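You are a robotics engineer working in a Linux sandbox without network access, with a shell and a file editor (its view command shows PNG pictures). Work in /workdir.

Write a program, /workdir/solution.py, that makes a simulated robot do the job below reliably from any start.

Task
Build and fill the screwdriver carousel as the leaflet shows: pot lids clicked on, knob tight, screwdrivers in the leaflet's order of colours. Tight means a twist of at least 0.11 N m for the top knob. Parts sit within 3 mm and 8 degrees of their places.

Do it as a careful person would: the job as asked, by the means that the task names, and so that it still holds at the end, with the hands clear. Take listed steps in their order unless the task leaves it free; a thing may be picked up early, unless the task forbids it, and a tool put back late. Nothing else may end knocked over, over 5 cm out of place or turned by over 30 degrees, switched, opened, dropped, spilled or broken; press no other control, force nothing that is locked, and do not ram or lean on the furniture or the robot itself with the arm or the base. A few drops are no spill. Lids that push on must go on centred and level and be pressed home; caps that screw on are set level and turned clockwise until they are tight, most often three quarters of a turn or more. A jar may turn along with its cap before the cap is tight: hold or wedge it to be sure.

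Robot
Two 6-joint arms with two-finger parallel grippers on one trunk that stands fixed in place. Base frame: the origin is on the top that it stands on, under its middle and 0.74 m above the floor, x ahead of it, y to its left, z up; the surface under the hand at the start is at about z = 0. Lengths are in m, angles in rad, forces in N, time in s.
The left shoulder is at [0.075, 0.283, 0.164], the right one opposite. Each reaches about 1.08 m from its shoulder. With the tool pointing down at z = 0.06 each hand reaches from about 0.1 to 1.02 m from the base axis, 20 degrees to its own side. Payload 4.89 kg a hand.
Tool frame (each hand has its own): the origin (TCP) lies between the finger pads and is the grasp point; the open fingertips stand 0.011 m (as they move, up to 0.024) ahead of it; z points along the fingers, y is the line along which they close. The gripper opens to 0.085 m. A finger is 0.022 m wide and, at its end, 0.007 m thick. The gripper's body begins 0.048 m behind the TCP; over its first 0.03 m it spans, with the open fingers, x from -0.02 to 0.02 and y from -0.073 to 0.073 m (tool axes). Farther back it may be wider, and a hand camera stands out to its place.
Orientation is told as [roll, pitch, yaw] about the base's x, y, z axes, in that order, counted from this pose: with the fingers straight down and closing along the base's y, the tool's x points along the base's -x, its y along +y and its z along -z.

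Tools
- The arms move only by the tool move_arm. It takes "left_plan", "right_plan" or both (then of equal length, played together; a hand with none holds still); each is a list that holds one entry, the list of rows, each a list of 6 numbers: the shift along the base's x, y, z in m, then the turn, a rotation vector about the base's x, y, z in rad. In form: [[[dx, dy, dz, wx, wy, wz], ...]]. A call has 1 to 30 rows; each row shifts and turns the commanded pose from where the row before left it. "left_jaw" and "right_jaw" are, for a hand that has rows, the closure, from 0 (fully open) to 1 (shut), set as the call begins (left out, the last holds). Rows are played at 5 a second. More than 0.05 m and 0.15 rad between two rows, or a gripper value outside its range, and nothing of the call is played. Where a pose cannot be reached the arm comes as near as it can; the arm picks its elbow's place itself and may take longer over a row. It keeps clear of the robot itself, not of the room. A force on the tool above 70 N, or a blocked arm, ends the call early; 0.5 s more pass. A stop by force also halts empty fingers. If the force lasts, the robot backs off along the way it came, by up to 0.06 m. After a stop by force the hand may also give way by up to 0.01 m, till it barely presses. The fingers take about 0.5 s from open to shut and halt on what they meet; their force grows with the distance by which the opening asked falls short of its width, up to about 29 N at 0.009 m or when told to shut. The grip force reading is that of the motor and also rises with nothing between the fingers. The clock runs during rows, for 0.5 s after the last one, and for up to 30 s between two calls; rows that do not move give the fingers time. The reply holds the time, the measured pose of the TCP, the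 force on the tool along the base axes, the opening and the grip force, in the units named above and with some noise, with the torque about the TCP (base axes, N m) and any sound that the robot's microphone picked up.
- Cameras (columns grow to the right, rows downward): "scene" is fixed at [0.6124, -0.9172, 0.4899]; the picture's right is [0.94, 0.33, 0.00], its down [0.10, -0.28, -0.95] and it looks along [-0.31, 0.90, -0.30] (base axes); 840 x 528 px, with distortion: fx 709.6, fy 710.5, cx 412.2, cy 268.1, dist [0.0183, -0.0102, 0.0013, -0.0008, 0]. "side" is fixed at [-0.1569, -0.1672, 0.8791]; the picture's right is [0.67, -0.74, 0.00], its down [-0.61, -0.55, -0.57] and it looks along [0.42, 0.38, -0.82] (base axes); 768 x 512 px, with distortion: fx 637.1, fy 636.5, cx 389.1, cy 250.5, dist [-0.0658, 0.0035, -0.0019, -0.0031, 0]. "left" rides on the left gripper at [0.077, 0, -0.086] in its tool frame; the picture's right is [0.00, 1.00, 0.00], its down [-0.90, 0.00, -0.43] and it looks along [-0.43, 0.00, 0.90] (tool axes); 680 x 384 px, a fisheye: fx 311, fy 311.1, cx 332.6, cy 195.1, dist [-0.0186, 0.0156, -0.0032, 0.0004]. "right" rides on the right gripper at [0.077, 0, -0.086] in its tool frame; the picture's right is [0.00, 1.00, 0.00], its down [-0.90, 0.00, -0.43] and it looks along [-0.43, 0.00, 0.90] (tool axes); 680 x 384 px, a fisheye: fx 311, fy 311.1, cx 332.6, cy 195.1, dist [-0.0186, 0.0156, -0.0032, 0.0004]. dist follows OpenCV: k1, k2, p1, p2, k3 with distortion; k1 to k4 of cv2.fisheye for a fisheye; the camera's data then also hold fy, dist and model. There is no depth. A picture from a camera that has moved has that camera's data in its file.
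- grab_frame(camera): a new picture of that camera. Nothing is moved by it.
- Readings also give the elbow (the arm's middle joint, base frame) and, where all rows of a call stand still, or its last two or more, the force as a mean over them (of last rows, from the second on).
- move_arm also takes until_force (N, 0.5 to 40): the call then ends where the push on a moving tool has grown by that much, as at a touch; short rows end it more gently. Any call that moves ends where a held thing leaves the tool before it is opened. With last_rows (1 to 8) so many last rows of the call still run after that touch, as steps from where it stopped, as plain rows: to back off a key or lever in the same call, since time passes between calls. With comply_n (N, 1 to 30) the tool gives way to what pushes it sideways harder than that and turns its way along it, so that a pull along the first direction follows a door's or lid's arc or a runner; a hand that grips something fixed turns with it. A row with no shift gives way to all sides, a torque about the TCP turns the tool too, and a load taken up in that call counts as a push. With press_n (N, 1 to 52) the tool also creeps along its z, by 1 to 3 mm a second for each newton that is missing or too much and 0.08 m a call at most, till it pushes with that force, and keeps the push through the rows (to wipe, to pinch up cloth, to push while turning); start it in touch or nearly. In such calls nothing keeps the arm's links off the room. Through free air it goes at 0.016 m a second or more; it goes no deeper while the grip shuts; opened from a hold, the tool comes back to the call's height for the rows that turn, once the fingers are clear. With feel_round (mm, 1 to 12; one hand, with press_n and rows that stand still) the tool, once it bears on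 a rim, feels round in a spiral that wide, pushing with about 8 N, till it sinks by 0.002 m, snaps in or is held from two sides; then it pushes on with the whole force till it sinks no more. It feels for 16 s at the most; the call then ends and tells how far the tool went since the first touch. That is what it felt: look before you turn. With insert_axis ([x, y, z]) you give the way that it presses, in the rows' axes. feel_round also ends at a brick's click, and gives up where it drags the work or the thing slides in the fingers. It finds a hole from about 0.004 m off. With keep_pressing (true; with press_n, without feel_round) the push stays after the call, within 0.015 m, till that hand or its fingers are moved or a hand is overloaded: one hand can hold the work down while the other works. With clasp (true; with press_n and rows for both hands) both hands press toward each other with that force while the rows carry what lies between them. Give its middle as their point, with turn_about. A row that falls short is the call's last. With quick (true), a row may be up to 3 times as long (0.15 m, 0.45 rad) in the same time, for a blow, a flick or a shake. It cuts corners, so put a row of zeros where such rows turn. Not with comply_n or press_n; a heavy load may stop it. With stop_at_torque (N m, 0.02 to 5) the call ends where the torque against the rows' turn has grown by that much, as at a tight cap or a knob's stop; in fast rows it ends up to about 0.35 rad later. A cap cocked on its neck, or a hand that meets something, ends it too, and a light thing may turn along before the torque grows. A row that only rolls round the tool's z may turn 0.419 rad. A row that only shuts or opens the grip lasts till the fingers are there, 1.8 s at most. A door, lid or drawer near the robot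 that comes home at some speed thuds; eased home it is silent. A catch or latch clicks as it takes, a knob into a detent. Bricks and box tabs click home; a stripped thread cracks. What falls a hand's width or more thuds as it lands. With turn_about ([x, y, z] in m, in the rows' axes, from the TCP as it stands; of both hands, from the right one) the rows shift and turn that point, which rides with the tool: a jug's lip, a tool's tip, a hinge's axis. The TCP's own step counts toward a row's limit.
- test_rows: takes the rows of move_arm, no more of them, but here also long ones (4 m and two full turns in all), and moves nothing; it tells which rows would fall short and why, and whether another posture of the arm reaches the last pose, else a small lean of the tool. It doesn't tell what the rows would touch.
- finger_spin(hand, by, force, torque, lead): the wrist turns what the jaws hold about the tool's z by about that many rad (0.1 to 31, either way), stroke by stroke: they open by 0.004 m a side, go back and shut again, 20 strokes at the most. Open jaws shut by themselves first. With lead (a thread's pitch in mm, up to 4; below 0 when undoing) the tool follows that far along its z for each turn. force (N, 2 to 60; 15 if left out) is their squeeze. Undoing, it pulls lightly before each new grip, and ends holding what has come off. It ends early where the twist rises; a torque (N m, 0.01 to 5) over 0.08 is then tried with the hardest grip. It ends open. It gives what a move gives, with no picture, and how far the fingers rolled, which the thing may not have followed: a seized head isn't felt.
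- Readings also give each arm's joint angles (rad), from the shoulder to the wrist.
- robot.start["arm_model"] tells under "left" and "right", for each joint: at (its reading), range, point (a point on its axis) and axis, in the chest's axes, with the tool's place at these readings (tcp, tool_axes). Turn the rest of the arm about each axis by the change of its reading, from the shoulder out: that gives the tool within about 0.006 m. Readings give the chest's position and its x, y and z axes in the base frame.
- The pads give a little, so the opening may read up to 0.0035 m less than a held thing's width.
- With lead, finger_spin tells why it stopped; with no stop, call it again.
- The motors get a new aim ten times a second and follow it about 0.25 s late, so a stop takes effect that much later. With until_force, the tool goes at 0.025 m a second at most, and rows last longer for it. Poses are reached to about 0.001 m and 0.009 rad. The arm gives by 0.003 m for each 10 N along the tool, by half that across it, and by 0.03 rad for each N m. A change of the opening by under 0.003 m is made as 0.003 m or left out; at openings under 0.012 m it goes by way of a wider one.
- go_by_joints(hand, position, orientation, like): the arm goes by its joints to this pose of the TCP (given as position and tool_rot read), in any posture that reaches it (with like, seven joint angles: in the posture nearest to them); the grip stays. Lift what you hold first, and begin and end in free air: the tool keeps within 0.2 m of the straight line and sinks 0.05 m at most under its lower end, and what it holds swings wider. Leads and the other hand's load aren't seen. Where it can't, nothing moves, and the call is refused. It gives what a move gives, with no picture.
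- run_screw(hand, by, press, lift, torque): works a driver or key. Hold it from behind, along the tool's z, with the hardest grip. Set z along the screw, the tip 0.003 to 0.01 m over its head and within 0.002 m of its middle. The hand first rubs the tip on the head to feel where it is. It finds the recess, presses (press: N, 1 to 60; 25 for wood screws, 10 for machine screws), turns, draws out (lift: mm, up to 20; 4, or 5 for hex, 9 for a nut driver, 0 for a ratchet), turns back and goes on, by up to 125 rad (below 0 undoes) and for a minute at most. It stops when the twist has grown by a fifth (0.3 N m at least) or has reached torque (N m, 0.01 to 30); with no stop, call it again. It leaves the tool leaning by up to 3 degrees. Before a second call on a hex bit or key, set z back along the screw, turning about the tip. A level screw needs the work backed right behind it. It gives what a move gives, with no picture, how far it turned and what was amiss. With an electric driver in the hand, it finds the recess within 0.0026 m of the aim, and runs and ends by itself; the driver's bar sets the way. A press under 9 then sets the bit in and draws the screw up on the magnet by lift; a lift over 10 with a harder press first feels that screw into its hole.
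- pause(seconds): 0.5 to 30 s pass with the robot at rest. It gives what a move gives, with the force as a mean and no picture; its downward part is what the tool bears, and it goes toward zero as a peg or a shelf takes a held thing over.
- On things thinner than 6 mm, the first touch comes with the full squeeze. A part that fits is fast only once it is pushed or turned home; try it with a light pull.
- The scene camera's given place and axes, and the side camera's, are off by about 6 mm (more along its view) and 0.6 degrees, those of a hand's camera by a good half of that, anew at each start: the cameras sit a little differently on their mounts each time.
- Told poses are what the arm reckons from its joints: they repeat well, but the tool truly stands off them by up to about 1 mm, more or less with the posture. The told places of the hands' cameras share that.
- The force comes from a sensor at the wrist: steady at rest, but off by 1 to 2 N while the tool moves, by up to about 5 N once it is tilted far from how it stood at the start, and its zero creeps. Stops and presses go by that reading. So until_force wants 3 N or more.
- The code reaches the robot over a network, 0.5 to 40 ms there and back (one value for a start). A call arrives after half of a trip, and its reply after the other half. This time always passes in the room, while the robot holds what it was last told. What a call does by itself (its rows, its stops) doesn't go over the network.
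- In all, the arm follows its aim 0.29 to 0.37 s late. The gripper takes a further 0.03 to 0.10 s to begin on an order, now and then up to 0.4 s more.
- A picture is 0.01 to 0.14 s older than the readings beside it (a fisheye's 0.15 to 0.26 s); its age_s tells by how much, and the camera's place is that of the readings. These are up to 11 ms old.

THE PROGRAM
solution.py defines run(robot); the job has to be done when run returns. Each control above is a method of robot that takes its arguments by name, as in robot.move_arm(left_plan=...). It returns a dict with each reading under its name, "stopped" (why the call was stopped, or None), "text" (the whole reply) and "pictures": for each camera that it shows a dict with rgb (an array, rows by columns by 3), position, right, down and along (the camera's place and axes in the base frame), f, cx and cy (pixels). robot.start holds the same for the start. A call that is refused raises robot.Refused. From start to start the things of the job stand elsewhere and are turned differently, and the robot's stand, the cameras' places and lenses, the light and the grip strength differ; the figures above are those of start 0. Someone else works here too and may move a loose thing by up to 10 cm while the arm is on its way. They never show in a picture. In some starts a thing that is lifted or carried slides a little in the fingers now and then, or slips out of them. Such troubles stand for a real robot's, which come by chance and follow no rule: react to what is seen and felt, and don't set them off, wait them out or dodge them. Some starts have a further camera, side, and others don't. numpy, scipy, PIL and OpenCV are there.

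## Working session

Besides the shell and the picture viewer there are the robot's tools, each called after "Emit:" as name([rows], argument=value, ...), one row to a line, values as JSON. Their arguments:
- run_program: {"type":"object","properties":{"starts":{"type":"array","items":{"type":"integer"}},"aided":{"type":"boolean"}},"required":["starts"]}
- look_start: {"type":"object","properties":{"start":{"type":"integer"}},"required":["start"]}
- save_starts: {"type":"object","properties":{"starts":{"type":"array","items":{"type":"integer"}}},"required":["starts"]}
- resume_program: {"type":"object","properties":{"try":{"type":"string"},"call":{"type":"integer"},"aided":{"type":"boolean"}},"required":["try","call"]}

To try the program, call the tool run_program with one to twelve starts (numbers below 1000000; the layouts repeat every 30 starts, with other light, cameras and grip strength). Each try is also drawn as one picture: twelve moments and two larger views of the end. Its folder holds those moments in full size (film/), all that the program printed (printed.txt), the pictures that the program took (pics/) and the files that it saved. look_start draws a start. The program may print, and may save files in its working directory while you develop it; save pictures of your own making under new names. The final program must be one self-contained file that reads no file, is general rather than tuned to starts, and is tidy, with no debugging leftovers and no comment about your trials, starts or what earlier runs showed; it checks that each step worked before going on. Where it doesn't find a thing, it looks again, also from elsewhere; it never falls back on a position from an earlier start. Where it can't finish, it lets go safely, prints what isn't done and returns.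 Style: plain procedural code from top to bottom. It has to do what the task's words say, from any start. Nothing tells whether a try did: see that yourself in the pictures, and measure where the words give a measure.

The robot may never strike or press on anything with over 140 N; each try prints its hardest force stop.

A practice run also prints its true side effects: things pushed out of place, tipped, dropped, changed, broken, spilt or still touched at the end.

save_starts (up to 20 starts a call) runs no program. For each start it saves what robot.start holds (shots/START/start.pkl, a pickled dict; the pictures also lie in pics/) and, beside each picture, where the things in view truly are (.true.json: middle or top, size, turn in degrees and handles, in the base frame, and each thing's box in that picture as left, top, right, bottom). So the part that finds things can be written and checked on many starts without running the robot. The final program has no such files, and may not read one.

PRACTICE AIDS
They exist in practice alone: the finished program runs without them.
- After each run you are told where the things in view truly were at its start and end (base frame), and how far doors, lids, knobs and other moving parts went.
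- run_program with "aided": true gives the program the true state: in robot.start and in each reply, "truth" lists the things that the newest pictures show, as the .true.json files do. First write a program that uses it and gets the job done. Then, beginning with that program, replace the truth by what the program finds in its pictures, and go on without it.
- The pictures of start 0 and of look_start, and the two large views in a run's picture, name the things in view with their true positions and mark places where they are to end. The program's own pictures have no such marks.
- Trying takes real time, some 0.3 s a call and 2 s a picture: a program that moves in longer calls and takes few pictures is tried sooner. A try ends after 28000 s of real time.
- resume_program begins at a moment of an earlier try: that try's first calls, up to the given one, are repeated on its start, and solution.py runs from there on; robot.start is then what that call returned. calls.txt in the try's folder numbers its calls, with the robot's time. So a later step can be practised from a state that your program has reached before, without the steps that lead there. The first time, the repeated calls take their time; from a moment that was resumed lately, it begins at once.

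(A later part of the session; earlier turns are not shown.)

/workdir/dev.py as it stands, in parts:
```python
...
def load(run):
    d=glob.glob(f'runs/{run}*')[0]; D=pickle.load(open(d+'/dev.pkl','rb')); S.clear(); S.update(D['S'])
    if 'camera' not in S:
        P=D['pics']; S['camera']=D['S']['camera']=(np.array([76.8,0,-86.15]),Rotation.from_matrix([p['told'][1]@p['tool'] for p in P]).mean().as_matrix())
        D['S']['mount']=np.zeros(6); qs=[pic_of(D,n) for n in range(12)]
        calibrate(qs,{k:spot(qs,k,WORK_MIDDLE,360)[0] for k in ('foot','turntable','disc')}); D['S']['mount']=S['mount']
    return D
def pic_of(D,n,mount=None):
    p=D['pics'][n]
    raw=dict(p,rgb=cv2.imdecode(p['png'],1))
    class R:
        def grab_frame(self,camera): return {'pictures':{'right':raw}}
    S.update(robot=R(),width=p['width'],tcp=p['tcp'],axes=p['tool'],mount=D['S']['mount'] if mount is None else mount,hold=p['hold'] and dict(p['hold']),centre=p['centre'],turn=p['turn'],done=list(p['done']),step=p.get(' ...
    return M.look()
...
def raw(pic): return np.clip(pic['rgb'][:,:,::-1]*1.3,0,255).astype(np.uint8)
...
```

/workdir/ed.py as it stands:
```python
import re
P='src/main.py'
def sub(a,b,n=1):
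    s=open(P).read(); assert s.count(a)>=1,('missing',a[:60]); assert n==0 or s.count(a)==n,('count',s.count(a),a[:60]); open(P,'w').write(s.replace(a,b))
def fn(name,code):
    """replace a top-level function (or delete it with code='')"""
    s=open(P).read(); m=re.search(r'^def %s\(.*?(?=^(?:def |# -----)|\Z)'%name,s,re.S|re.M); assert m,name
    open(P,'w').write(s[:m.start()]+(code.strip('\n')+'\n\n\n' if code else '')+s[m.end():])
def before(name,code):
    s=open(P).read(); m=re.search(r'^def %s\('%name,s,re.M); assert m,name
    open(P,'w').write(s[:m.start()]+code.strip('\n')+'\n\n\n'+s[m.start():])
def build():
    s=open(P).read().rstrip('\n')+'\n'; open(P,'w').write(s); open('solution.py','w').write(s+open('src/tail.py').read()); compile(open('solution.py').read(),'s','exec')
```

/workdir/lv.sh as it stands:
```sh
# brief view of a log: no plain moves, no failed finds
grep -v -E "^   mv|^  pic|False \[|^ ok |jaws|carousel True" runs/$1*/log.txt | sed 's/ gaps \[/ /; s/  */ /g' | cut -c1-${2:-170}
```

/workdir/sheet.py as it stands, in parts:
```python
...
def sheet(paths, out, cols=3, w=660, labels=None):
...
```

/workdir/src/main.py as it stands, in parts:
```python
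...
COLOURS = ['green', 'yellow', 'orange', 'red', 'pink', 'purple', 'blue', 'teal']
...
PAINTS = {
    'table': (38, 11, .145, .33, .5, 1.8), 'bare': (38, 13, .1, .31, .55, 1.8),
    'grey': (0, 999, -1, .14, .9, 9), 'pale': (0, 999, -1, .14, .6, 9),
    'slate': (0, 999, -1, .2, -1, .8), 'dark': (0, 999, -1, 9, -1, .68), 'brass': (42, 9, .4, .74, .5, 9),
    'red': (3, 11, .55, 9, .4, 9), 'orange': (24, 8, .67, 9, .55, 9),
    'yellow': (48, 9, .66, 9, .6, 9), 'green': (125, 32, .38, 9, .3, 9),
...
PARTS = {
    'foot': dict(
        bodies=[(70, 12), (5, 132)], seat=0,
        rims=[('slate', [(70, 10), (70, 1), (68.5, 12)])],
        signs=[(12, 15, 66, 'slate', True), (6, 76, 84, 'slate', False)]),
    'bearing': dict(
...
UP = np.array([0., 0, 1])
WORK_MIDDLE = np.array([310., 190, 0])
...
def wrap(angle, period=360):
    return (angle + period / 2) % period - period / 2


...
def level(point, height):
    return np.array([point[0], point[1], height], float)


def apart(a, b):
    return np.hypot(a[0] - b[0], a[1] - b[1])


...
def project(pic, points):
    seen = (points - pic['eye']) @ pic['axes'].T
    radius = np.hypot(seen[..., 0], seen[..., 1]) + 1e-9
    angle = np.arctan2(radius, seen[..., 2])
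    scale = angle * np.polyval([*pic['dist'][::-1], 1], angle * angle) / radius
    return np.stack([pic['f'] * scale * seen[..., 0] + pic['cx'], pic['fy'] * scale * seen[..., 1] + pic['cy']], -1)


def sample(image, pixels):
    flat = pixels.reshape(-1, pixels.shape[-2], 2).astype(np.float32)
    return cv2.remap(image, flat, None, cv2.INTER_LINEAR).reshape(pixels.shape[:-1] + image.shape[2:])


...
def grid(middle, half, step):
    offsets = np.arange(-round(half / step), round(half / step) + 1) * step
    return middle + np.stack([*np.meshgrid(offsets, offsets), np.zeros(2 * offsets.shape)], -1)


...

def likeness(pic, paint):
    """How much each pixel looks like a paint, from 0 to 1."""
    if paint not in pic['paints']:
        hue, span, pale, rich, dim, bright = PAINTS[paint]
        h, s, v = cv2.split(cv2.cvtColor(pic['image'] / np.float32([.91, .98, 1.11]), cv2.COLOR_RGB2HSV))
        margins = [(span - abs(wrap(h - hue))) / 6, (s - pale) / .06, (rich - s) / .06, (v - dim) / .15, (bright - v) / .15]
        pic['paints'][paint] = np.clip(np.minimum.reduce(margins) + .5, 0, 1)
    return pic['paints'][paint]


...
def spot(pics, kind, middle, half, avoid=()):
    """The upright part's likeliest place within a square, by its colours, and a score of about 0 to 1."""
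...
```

```bash
cd /workdir && sh lv.sh 019_start23 | head -30; echo ...; sh lv.sh 019_start23 | tail -30; for s in 13 16 18 21; do echo $s; awk '/== STEP/{k=$3} /^!!/{print k": "$0}' runs/019_start$s/log.txt | uniq -c; tail -1 runs/019_start$s/log.txt | rev | cut -c1-30 | rev; done; nproc; free -g; df -h /workdir | tail -1
```

```text
 calib [-1.1 3.2 -2.7] [-22. 36. -37.] (array([224.7, 115.5, 0. ]), np.float64(0.17815914617054326))
 find turntable True [454. 58. 0.] 1.00 12
 find disc True [414. 430. 0.] 0.87 12
 find green True [260.5 376. 6. ] 0.74 12
 find yellow True [274. 242.5 6. ] 0.65 12
 find orange True [239.5 292. 6. ] 0.34 12
 find red True [293.5 325. 6. ] 0.78 12
 find pink True [230.5 251.5 6. ] 0.87 12
 find purple True [284.5 284.5 6. ] 0.52 12
 find blue True [250. 335.5 6. ] 0.41 12
 find teal True [302.5 365.5 6. ] 0.61 12
 find column True [376. 169. 0.] 0.32 12
 find pot True [338.5 50.5 0. ] 0.94 12
 find pot True [200.5 -57.5 0. ] 0.90 12
 find pot True [397. 175. 0.] 0.83 12
 find lid True [106. 76. 0.] 0.97 12
 find lid True [265. -12.5 0. ] 0.91 12
 find lid True [ 77.5 -114.5 0. ] 0.70 12
 find bearing True [428.5 239.5 0. ] 0.99 12
 find knob True [362.5 -56. 0. ] 1.00 12
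== STEP bearing t 55.6 call 33
 plan [428.5 239.5 0. ] h50/28 cost 11 (22, [376, 169, 11, 49]), (30, [397, 175, 14, 24])] vague 68 spare 224
 measure bearing [428.5 239.5 0. ] -> [-0.1 1. 0. ] share 0.74 ERR [0.4 1.5] z0 0 tilt 0 yaw -153.0
 plan [224.7 115.5 12. ] h40/28 cost 97 (3, [225, 115, 5, 132]), (4, [225, 115, 70, 12])] vague 10 spare 390
 measure foot [224.7 115.5 0. ] -> [0.4 0.5 0. ] share 0.94 ERR [1.1 1. ] z0 0 tilt 0 yaw 88.0
 hold ([0.3, 0.2, -0.1], 0.68) [ 5.6 0. -27.1] HELD [-1.3 -0.4 -1.2] tilt 0
 touch 12.2 F [-0.6 -1.7 3.4] HELD [-1.8 -0.3 -0.2] tilt 0
== STEP turntable t 104.5 call 56
 plan [454. 58. 0.] h-20/28 cost 13 (53, [338, 50, 14, 24]), (57, [376, 169, 11, 49])] vague 18 spare 269
 measure turntable [454. 58. 0.] -> [-0.4 -1.2 0. ] share 0.93 ERR [1.6 0.8] z0 0 tilt 0 yaw -92.0
...
 * [heard: snap] 
== STEP lid t 461.0 call 229
 plan [ 77.5 -114.5 0. ] h65/0 cost 0 (11, [0, 0, 66, 110]), (47, [0, 0, 30, 900])] vague 58 spare 480
 measure lid [ 77.5 -113. 0. ] -> [-0.3 -0.8 0. ] share 0.73 
 plan [204.8 76.2 45. ] h60/0 cost 8 (7, [205, 76, 14, 49]), (18, [225, 115, 68, 29])] vague 29 spare 316
 measure turntable [225.1 115.3 21. ] -> [-0.3 -0.5 0. ] share 0.86 ERR [ 0.8 -0.2] z0 21 tilt 0 yaw -29.0
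 hold ([-0.3, 0.2, 0.5], 0.71) [ -0.4 0. -25.8] 
 hold ([-0.2, 0., 0.5], 0.69) [ -0.4 0. -25.8] 
 measure turntable [224.8 114.8 21. ] -> [0.2 0.7 0. ] share 0.85 ERR [1. 0.5] z0 21 tilt 0 yaw -29.0
 measure pot [204.3 76.7 25. ] -> [-1.2 1. 0. ] share 0.69 ERR [1.2 0.6] z0 25 tilt 0 yaw 116.0
 * [heard: snap] stopped in row 12 (right hand): the force on the tool changed by as much as was asked; the commanded pose now lies on the rows line, as far along as the 
 touch 44.1 F [ 0.4 -1.1 4.5] 
 measure turntable [225. 115.5 21. ] -> [-0.3 0.1 0. ] share 0.86 ERR [0.7 0.6] z0 21 tilt 0 yaw -30.0
 measure lid [202.9 77.4 45. ] -> [-0.3 0.2 0. ] share 0.79 
 in_place True 1.00
 plan [202.9 77.4 45. ] h60/0 cost 30 (5, [203, 77, 14, 49]), (22, [225, 116, 5, 132])] vague 35 spare 315
== STEP column t 526.1 call 260
 plan [376. 169. 0.] h50/0 cost 0 (49, [274, 242, 8, 114]), (54, [274, 242, 31, 44])] vague 99 spare 176
 measure column [376. 169. 0.] -> None share 0.00 
 find column False None 0.00 3
 fallen [236.5 37. 11. ] 8 0.09 ERR [-328.5 138. ] z0 0 tilt 0 yaw 92.0
 find column False None 0.14 8
 fallen [554.5 328. 11. ] 88 0.54 ERR [-10.5 429. ] z0 0 tilt 0 yaw 92.0
 find column False None 0.16 8
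 fallen [556. -45.5 11. ] 92 0.53 ERR [-9. 55.5] z0 0 tilt 0 yaw 92.0
 find column False None 0.21 8
 fallen [568. 346. 11.] 16 0.54 ERR [ 3. 447.] z0 0 tilt 0 yaw 92.0
!! search LookupError it was not found
!! pick LookupError it was not found
END [bearing, turntable, pot, pot, pot, lid, lid, lid] t 637.5 real 1200
13
      2 knob: !! pick RuntimeError it was not at its place
16
      1 pot: !! pick RuntimeError stopped in row 12 (right hand): the held thing left the tool; the commanded pose is now the measured one
      1 pot: !! pick RuntimeError something was moved
18
21
      1 bearing: !! pick RuntimeError the arm fell short
2
               total        used        free      shared  buff/cache   available
Mem:               3           0           3           0           0           3
Swap:              0           0           0
/dev/vda        252G  4.0G   78G   5% /bash: rev: command not found
bash: rev: command not found
bash: rev: command not found
bash: rev: command not found
bash: rev: command not found
bash: rev: command not found
bash: rev: command not found
bash: rev: command not found
```

```bash
cd /workdir && dmesg 2>/dev/null | tail -15; cat dev.py; cat sheet.py; ls; ls runs/019_start23/pics | head -5; ls shots 2>/dev/null | head -40
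```

```text
import sys, pickle, glob; sys.path.insert(0,'src')
import main as M
from main import *
from sheet import sheet
np.set_printoptions(precision=2, suppress=True, linewidth=200)
def load(run):
    d=glob.glob(f'runs/{run}*')[0]; D=pickle.load(open(d+'/dev.pkl','rb')); S.clear(); S.update(D['S'])
    if 'camera' not in S:
        P=D['pics']; S['camera']=D['S']['camera']=(np.array([76.8,0,-86.15]),Rotation.from_matrix([p['told'][1]@p['tool'] for p in P]).mean().as_matrix())
        D['S']['mount']=np.zeros(6); qs=[pic_of(D,n) for n in range(12)]
        calibrate(qs,{k:spot(qs,k,WORK_MIDDLE,360)[0] for k in ('foot','turntable','disc')}); D['S']['mount']=S['mount']
    return D
def pic_of(D,n,mount=None):
    p=D['pics'][n]
    raw=dict(p,rgb=cv2.imdecode(p['png'],1))
    class R:
        def grab_frame(self,camera): return {'pictures':{'right':raw}}
    S.update(robot=R(),width=p['width'],tcp=p['tcp'],axes=p['tool'],mount=D['S']['mount'] if mount is None else mount,hold=p['hold'] and dict(p['hold']),centre=p['centre'],turn=p['turn'],done=list(p['done']),step=p.get('step'),loose=[dict(t) for t in p['loose']])
    return M.look()
LAST=[]
_t=M.trace
def _trace(pic,kind,place,axes,reach):
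    e=_t(pic,kind,place,axes,reach); LAST[:]=[(pic,e,place,axes)]; return e
M.trace=_trace
def draw(z=3,half=100,whole=False):
    pic,e,place,axes=LAST[0]
    im=np.clip(pic['rgb'][:,:,::-1]*1.4*(0.75+0.25*pic['clear'][...,None]),0,255).astype(np.uint8)
    im=cv2.resize(im,None,fx=z,fy=z,interpolation=cv2.INTER_CUBIC)
    P=project(pic,place+e[0]@axes.T) if len(e[0]) else np.zeros((0,2))
    for a,b in zip(P,e[1]):
        cv2.circle(im,tuple(((a+.5)*z).astype(int)),1,(255,255,0),-1); cv2.circle(im,tuple(((b+.5)*z).astype(int)),1,(0,0,255),-1)
    if whole: return im
    c=(P.mean(0) if len(P) else project(pic,place))*z; h=int(half*z)
    return cv2.getRectSubPix(im,(2*h,2*h),tuple(map(float,c)))
def raw(pic): return np.clip(pic['rgb'][:,:,::-1]*1.3,0,255).astype(np.uint8)
def surroundings(k=0.8):
    im=np.zeros((int(900*k),int(900*k),3),np.uint8); f=lambda x,y:(int((x+140)*k),int((640-y)*k))
    for x,y,r,h in S['surroundings']: cv2.circle(im,f(x,y),int(4*k),(60,min(255,max(h,0)+50),60),-1)
    for x,y,r,h in posts(): cv2.circle(im,f(x,y),int(r*k),(255,255,255),1)
    return im
import sys, cv2, numpy as np
def sheet(paths, out, cols=3, w=660, labels=None):
    ims=[]
    for i,p in enumerate(paths):
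        im=cv2.imread(p) if isinstance(p,str) else p
        if im is None: im=np.zeros((384,680,3),np.uint8)
        im=cv2.resize(im,(w,int(im.shape[0]*w/im.shape[1])),interpolation=cv2.INTER_AREA if w<im.shape[1] else cv2.INTER_CUBIC)
        t=labels[i] if labels else (p[-28:] if isinstance(p,str) else str(i))
        cv2.putText(im,t,(4,14),0,0.5,(0,255,255),1)
        ims.append(im)
    h=max(i.shape[0] for i in ims)
    ims=[np.pad(i,((0,h-i.shape[0]),(0,0),(0,0))) for i in ims]
    while len(ims)%cols: ims.append(np.zeros_like(ims[0]))
    cv2.imwrite(out,np.vstack([np.hstack(ims[i:i+cols]) for i in range(0,len(ims),cols)]))
if __name__=='__main__':
    sheet(sys.argv[4:],sys.argv[1],int(sys.argv[2]),int(sys.argv[3]))
a1.py
cal0.npy
cal0.py
dev.py
e1.py
ed.py
exp1.py
fit0.py
geo.py
kin.py
lg.sh
log.txt
lv.sh
m1.py
pics
rims.py
runs
sh.py
sheet.py
shots
sol_dev.py
solution.py
src
st1.py
st2.py
st3.py
st4.py
sta.py
start0
t1.py
t2.py
t3.py
t4.py
v
vis0.py
xlib.py
000_left.json
000_left.png
000_right.json
000_right.png
000_scene.json
0
1
10
11
12
13
14
15
16
17
18
19
2
20
21
22
23
24
25
26
27
28
29
3
4
5
6
7
8
9
```

```bash
cd /workdir && cat > t5.py <<'E'
from dev import *
import resource
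D=load('019_start23')
ims=[]
for n in (0,3):
    p=pic_of(D,n); im=raw(p).copy(); q=project(p,np.array([565,-101,25.])); cv2.circle(im,tuple(q.astype(int)),30,(0,0,255),1); ims.append(im)
D=load('019_start11')
for n in (0,):
    p=pic_of(D,n); im=raw(p).copy(); q=project(p,np.array([560,-99,25.])); cv2.circle(im,tuple(q.astype(int)),30,(0,0,255),1); ims.append(im)
ims.append(cv2.imread('shots/23/pics/000_scene.png'))
sheet(ims,'v/a.png',2,680)
pics=[pic_of(D,n) for n in range(12)]
print(resource.getrusage(0).ru_maxrss/1e3)
for k in ['turntable','disc']+COLOURS+['column','pot','lid','bearing','knob']:
    r=spot(pics,k,level(WORK_MIDDLE,PARTS[k].get('rest',0)),360); print(k,r,resource.getrusage(0).ru_maxrss/1e3)
E
time python3 t5.py; python3 - <<'E'
import json,glob,numpy as np
R={}
for s in range(30):
    T={}
    for f in glob.glob(f'/workdir/shots/{s}/pics/*.true.json'):
        j=json.load(open(f)); j=j if isinstance(j,list) else j.get('things',[])
        for t in j:
            c=t.get('centre') or t.get('middle') or t.get('top')
            if c: R.setdefault(t['name'],{})[(s,round(c[0],2),round(c[1],2))]=c
for k,v in R.items():
    a=np.array(list(v.values()))*1e3; print(k,len(a),a.min(0).round(),a.max(0).round())
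E
```

```text
195.028
turntable (array([438.,  18.,   0.]), np.float32(0.9985134)) 223.06
disc (array([442., 322.,   0.]), np.float32(0.96472996)) 237.308
green (array([215.5, 395.5,   6. ]), np.float32(0.34330547)) 289.984
yellow (array([257.5, 263.5,   6. ]), np.float32(0.78718454)) 308.012
orange (array([215.5, 310. ,   6. ]), np.float32(0.51930094)) 320.812
red (array([260.5, 350.5,   6. ]), np.float32(0.7445326)) 331.948
pink (array([214., 268.,   6.]), np.float32(0.865637)) 344.62
purple (array([259., 310.,   6.]), np.float32(0.8176252)) 360.492
blue (array([215.5, 353.5,   6. ]), np.float32(0.7261459)) 360.492
teal (array([260.5, 394. ,   6. ]), np.float32(0.7050889)) 370.22
column (array([437.5, 196. ,   0. ]), np.float32(0.2987521)) 401.384
pot (array([106. ,  92.5,   0. ]), np.float32(0.9494311)) 404.788
lid (array([193.,  -2.,   0.]), np.float32(0.9782052)) 404.788
bearing (array([271. , 452.5,   0. ]), np.float32(0.5775009)) 415.804
knob (array([331., -26.,   0.]), np.float32(0.999959)) 415.804
carousel foot 30 [216.   9.  66.] [295. 201.  66.]
thrust bearing 30 [ 42. -59.   5.] [500. 465.   5.]
lower turntable 30 [393.  20.  13.] [462. 164.  13.]
screw pot 90 [ 54. -97.  12.] [507. 273.  12.]
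column 30 [  68. -101.   25.] [565. 251.  25.]
holder disc 30 [346. 277.  10.] [462. 511.  10.]
red screwdriver 30 [170. 213.  60.] [336. 452.  60.]
orange screwdriver 30 [110. 201.  60.] [289. 405.  60.]
yellow screwdriver 30 [124. 142.  60.] [331. 369.  60.]
green screwdriver 30 [155. 272.  60.] [295. 488.  60.]
teal screwdriver 30 [192. 248.  60.] [338. 494.  60.]
blue screwdriver 30 [132. 236.  60.] [292. 447.  60.]
purple screwdriver 30 [147. 177.  60.] [333. 411.  60.]
pink screwdriver 30 [ 87. 166.  60.] [287. 363.  60.]
real	0m14.474s
user	0m14.802s
sys	0m0.726s
```

View /workdir/v/a.png

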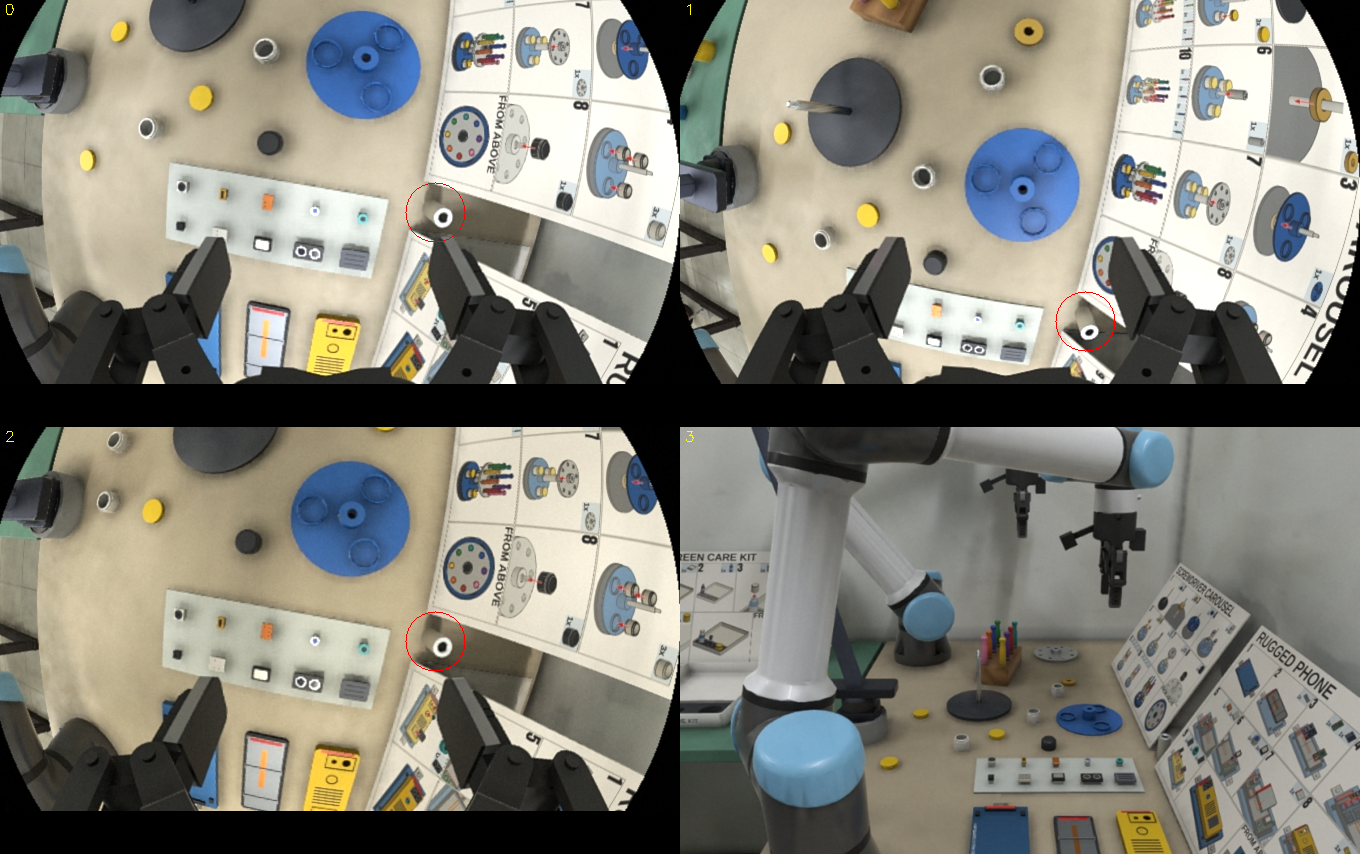

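```bash
cd /workdir && python3 - <<'E'
import json,glob,numpy as np
for s in range(30):
    T={}
    for f in glob.glob(f'/workdir/shots/{s}/pics/*.true.json'):
        j=json.load(open(f)); j=j if isinstance(j,list) else j.get('things',[])
        for t in j:
            c=t.get('centre')
            if c: T[(t['name'],round(c[0],3),round(c[1],3))]=np.array(c)*1e3
    g=lambda n:[v[:2] for k,v in T.items() if n in k[0]]
    sd=np.array(g('screwdriver'))
    d=lambda p:np.linalg.norm(sd-p,axis=1).min()
    print(s,'col',g('column')[0].round(),'%.0f'%d(g('column')[0]),'bear',g('bearing')[0].round(),'%.0f'%d(g('bearing')[0]),'pots',[(p.round().astype(int).tolist(),round(d(p))) for p in g('pot')],'disc',g('disc')[0].round(), set(k[0] for k in T if not any(w in k[0] for w in ('screwdr','column','bearing','pot','disc','foot','turnt'))) or '')
E
cat > t6.py <<'E'
from dev import *
D=load('019_start23')
print(len(D['pics']))
ims=[];lab=[]
for n,p in enumerate(D['pics']):
    if apart(p['tcp'],(565,-101))<260 and (n<12 or n>len(D['pics'])-28):
        p=pic_of(D,n); q=project(p,np.array([565,-101,25.]))
        if 30<q[0]<650 and 10<q[1]<360:
            im=cv2.resize(cv2.getRectSubPix(raw(p),(160,160),tuple(map(float,q))),None,fx=2,fy=2,interpolation=cv2.INTER_CUBIC); ims.append(im); lab.append('%d %s'%(n,p['eye'].round()))
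sheet(ims,'v/a.png',4,320,lab)
E
python3 t6.py
```

```text
0 col [395. 209.] 167 bear [257. 428.] 78 pots [([204, 1], 227), ([124, 148], 102), ([338, -20], 270)] disc [416. 356.] 
1 col [332. -18.] 251 bear [367. 230.] 89 pots [([212, -26], 256), ([507, -46], 356), ([157, -33], 273)] disc [462. 405.] 
2 col [380. 180.] 181 bear [474. 291.] 218 pots [([157, 177], 93), ([221, -45], 296), ([328, -10], 285)] disc [389. 398.] 
3 col [511. -30.] 371 bear [251. -39.] 264 pots [([156, -70], 298), ([321, 234], 81), ([314, -16], 252)] disc [352. 342.] 
4 col [224. 138.] 114 bear [300. 314.] 82 pots [([384, 200], 199), ([149, 191], 70), ([294, 167], 130)] disc [428. 367.] 
5 col [457.  -3.] 289 bear [306. 421.] 73 pots [([127, 119], 161), ([206, -31], 260), ([380, -45], 293)] disc [437. 277.] 
6 col [541. -81.] 449 bear [ 44. 144.] 235 pots [([145, 96], 206), ([211, -51], 334), ([342, -8], 298)] disc [416. 364.] 
7 col [411. 249.] 163 bear [344. 221.] 107 pots [([86, 89], 213), ([118, 208], 105), ([263, -34], 305)] disc [367. 420.] 
8 col [336.   2.] 225 bear [ 77. 117.] 185 pots [([144, -11], 246), ([214, -30], 250), ([126, 177], 113)] disc [419. 330.] 
9 col [490. -50.] 414 bear [429. -59.] 386 pots [([133, 115], 169), ([169, 35], 242), ([416, 261], 187)] disc [362. 395.] 
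10 col [499. -64.] 376 bear [ 58. 288.] 191 pots [([158, 212], 99), ([153, 80], 196), ([236, -20], 271)] disc [427. 357.] 
11 col [560. -99.] 476 bear [272. 453.] 60 pots [([114, 6], 281), ([106, 93], 206), ([460, 208], 212)] disc [439. 322.] 
12 col [308. -10.] 269 bear [356. 224.] 102 pots [([229, -29], 276), ([84, -63], 337), ([402, -62], 347)] disc [435. 354.] 
13 col [493. -48.] 413 bear [480. 322.] 297 pots [([97, -86], 230), ([169, -31], 179), ([385, -32], 314)] disc [346. 331.] 
14 col [538. -27.] 470 bear [301. 465.] 74 pots [([124, -5], 319), ([280, 24], 290), ([121, 114], 206)] disc [399. 342.] 
15 col [289.  -7.] 262 bear [133.  99.] 179 pots [([230, -51], 304), ([120, 1], 273), ([387, -50], 326)] disc [450. 363.] 
16 col [357. -44.] 338 bear [423. 229.] 215 pots [([359, 226], 153), ([151, -56], 321), ([300, 238], 93)] disc [386. 391.] 
17 col [450.   4.] 374 bear [ 97. 171.] 162 pots [([88, 52], 273), ([258, 2], 304), ([326, 19], 302)] disc [367. 398.] 
18 col [349.  -3.] 249 bear [493. 206.] 167 pots [([85, 1], 319), ([301, -42], 289), ([125, 104], 217)] disc [442. 345.] 
19 col [ 68. 102.] 220 bear [132. 118.] 166 pots [([207, -20], 276), ([134, 63], 213), ([76, 39], 263)] disc [449. 378.] 
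20 col [516. 160.] 265 bear [194. 428.] 74 pots [([88, -7], 272), ([340, -16], 260), ([153, -86], 324)] disc [446. 283.] 
21 col [463. 169.] 184 bear [214. 432.] 84 pots [([269, -27], 257), ([204, -64], 298), ([421, -48], 307)] disc [412. 289.] 
22 col [474.  40.] 387 bear [477. 359.] 206 pots [([93, 225], 193), ([54, 130], 291), ([328, 59], 315)] disc [378. 511.] 
23 col [ 565. -101.] 450 bear [428. 239.] 152 pots [([397, 174], 141), ([338, 51], 202), ([200, -57], 308)] disc [412. 427.] 
24 col [404. 157.] 138 bear [ 42. 207.] 193 pots [([150, 10], 223), ([96, 8], 250), ([320, -7], 226)] disc [430. 372.] 
25 col [324. -57.] 340 bear [266. -28.] 300 pots [([83, 86], 212), ([311, 234], 88), ([91, -6], 293)] disc [381. 338.] 
26 col [78. 75.] 251 bear [215. 438.] 98 pots [([157, -97], 346), ([388, 260], 72), ([92, 15], 282)] disc [432. 394.] 
27 col [462. 251.] 197 bear [500. 298.] 239 pots [([371, -42], 313), ([77, 33], 257), ([493, -45], 374)] disc [370. 346.] 
28 col [493. -55.] 363 bear [336. 239.] 66 pots [([242, -44], 276), ([306, -63], 297), ([321, -6], 243)] disc [417. 365.] 
29 col [207.  13.] 252 bear [429. 187.] 178 pots [([102, 159], 162), ([140, 273], 86), ([332, 3], 272)] disc [362. 335.] 
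77
```

View /workdir/v/a.png

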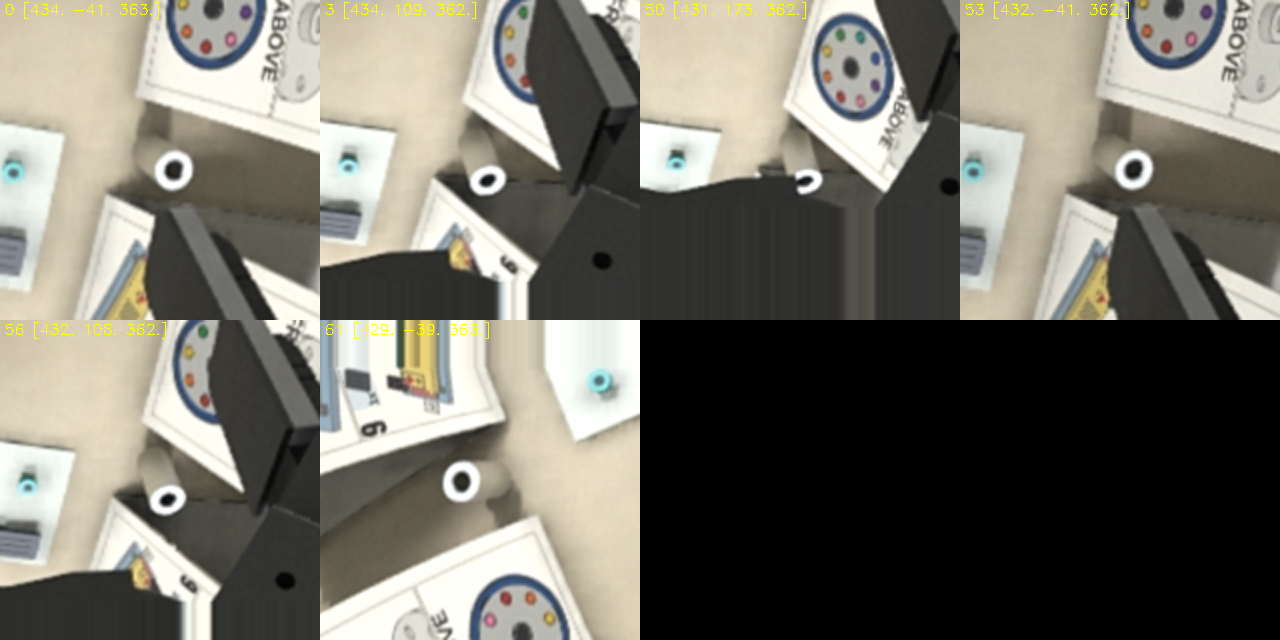

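```bash
cd /workdir && cat > t7.py <<'E'
from dev import *
D=load('019_start23')
ims=[];lab=[]
for n in (0,61,3):
    p=pic_of(D,n); G=grid(np.array([600,-100,0.]),110,.5)[::-1]
    im=sample(raw(p),project(p,G)).copy()
    for v in range(-100,101,20):
        k=int((v+110)*2); cv2.line(im,(k,0),(k,6),(0,0,255),1); cv2.putText(im,str(600+v),(k-12,30),0,.35,(0,0,255),1)
        cv2.line(im,(0,440-k),(6,440-k),(0,0,255),1); cv2.putText(im,str(-100+v),(8,444-k),0,.35,(0,0,255),1)
    ims.append(im); lab.append('%d %s'%(n,p['eye'].round()))
sheet(ims,'v/a.png',3,441,lab)
# the slope of the carousel leaflet by photo-consistency between two views
a,b=pic_of(D,0),pic_of(D,3); c=pic_of(D,4)
for x in (580,620,660,700,740):
  out=[]
  for y in (-20,60,160):
    best=[]
    for z in range(0,330,2):
        best.append((max(np.corrcoef(*[sample(p['image'][...,1].copy(),project(p,(lambda G:G+s*(G[...,:1]-x)*UP)(grid(np.array([x,y,z*1.]),20,2)))).ravel() for p in ((a,b) if y<100 else (b,c))])[0,1] for s in (1.,1.5)),z))
    out.append('%d (%.2f)'%max(best)[::-1])
  print(x,out)
E
python3 t7.py 2>&1 | grep -v -i warn
```

```text
  c /= stddev[:, None]
  c /= stddev[None, :]
580 ['230 (0.45)', '58 (0.98)', '214 (0.35)']
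620 ['184 (0.43)', '130 (0.96)', '174 (0.58)']
660 ['208 (0.48)', '190 (0.89)', '200 (0.74)']
700 ['250 (0.56)', '232 (0.47)', '234 (0.60)']
740 ['222 (0.75)', '208 (0.41)', '218 (0.60)']
```

View /workdir/v/a.png

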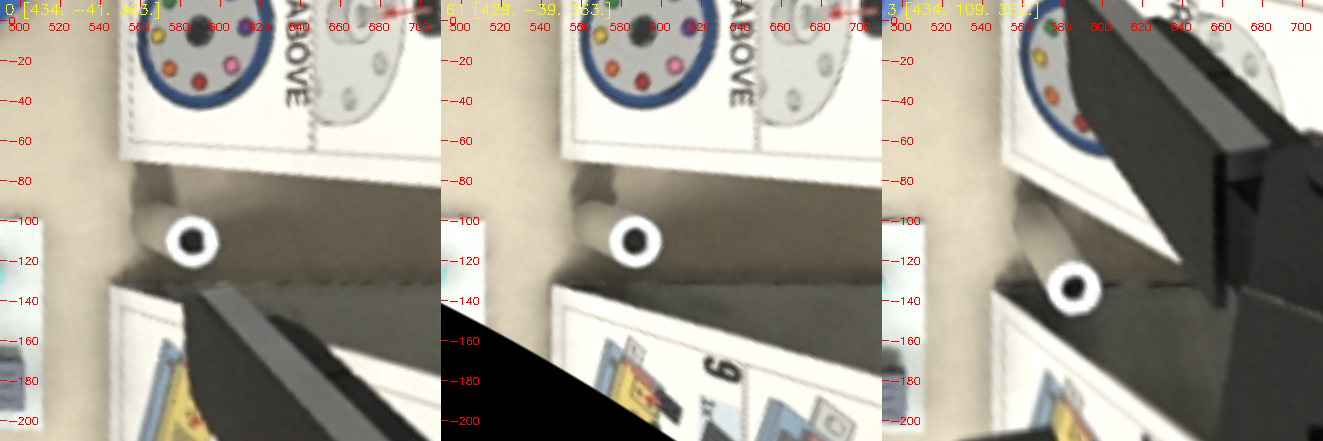

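```bash
cd /workdir && python3 - <<'E'
from ed import *
import re
fn('likeness','''
def likeness(pic, paint, pixels):
    """How much a picture looks like a paint at these pixels, from 0 to 1."""
    if paint not in pic['paints']:
        hue, span, pale, rich, dim, bright = PAINTS[paint]
        h, s, v = cv2.split(cv2.cvtColor(pic['image'] / np.float32([.91, .98, 1.11]), cv2.COLOR_RGB2HSV))
        margins = [(span - abs(wrap(h - hue))) / 6, (s - pale) / .06, (rich - s) / .06,
                   (v - dim) / .15, (bright - v) / .15]
        pic['paints'][paint] = np.uint8(255 * np.clip(np.minimum.reduce(margins) + .5, 0, 1))
    return sample(pic['paints'][paint], pixels) / np.float32(255)
''')
s=open(P).read()
s,n=re.subn(r"sample\(likeness\(pic, ([^)]*)\), ([^)]*)\)",r"likeness(pic, \1, \2)",s); print(n)
open(P,'w').write(s)
build()
E
grep -n "likeness(" src/main.py
cat > exp2.py <<'E'
def build_step(kind): pass
E
cat exp2.py >> solution.py
cat > mon.sh <<'E'
while true; do echo "$(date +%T) $(free -m | awk '/Mem/{print $3,$7}') $(ps -eo rss,comm | awk '/python/{n++; s+=$1; if($1>m)m=$1} END{print n, int(s/1000), int(m/1000)}')"; sleep 5; done > mon.txt
E
nohup setsid sh mon.sh >/dev/null 2>&1 &
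sleep 1; python3 t5.py | tail -2
```

```text
5
305:def likeness(pic, paint, pixels):
338:            clear, match = sample(pic['clear'], pixels), likeness(pic, paint, pixels)
352:        grey, views = grey + seen * likeness(pic, 'grey', pixels), views + seen
390:    inside = likeness(pic, paint, pixels - 2.5 * normals) if paint else 1
465:    return (clear * likeness(pic, paint, pixels)).mean() / max(clear.mean(), .3)
574:        bare, views = bare + seen * likeness(pic, 'table', pixels), views + seen
bearing (array([271. , 452.5,   0. ]), np.float32(0.57730776)) 307.112
knob (array([331., -26.,   0.]), np.float32(0.99996305)) 307.112
```

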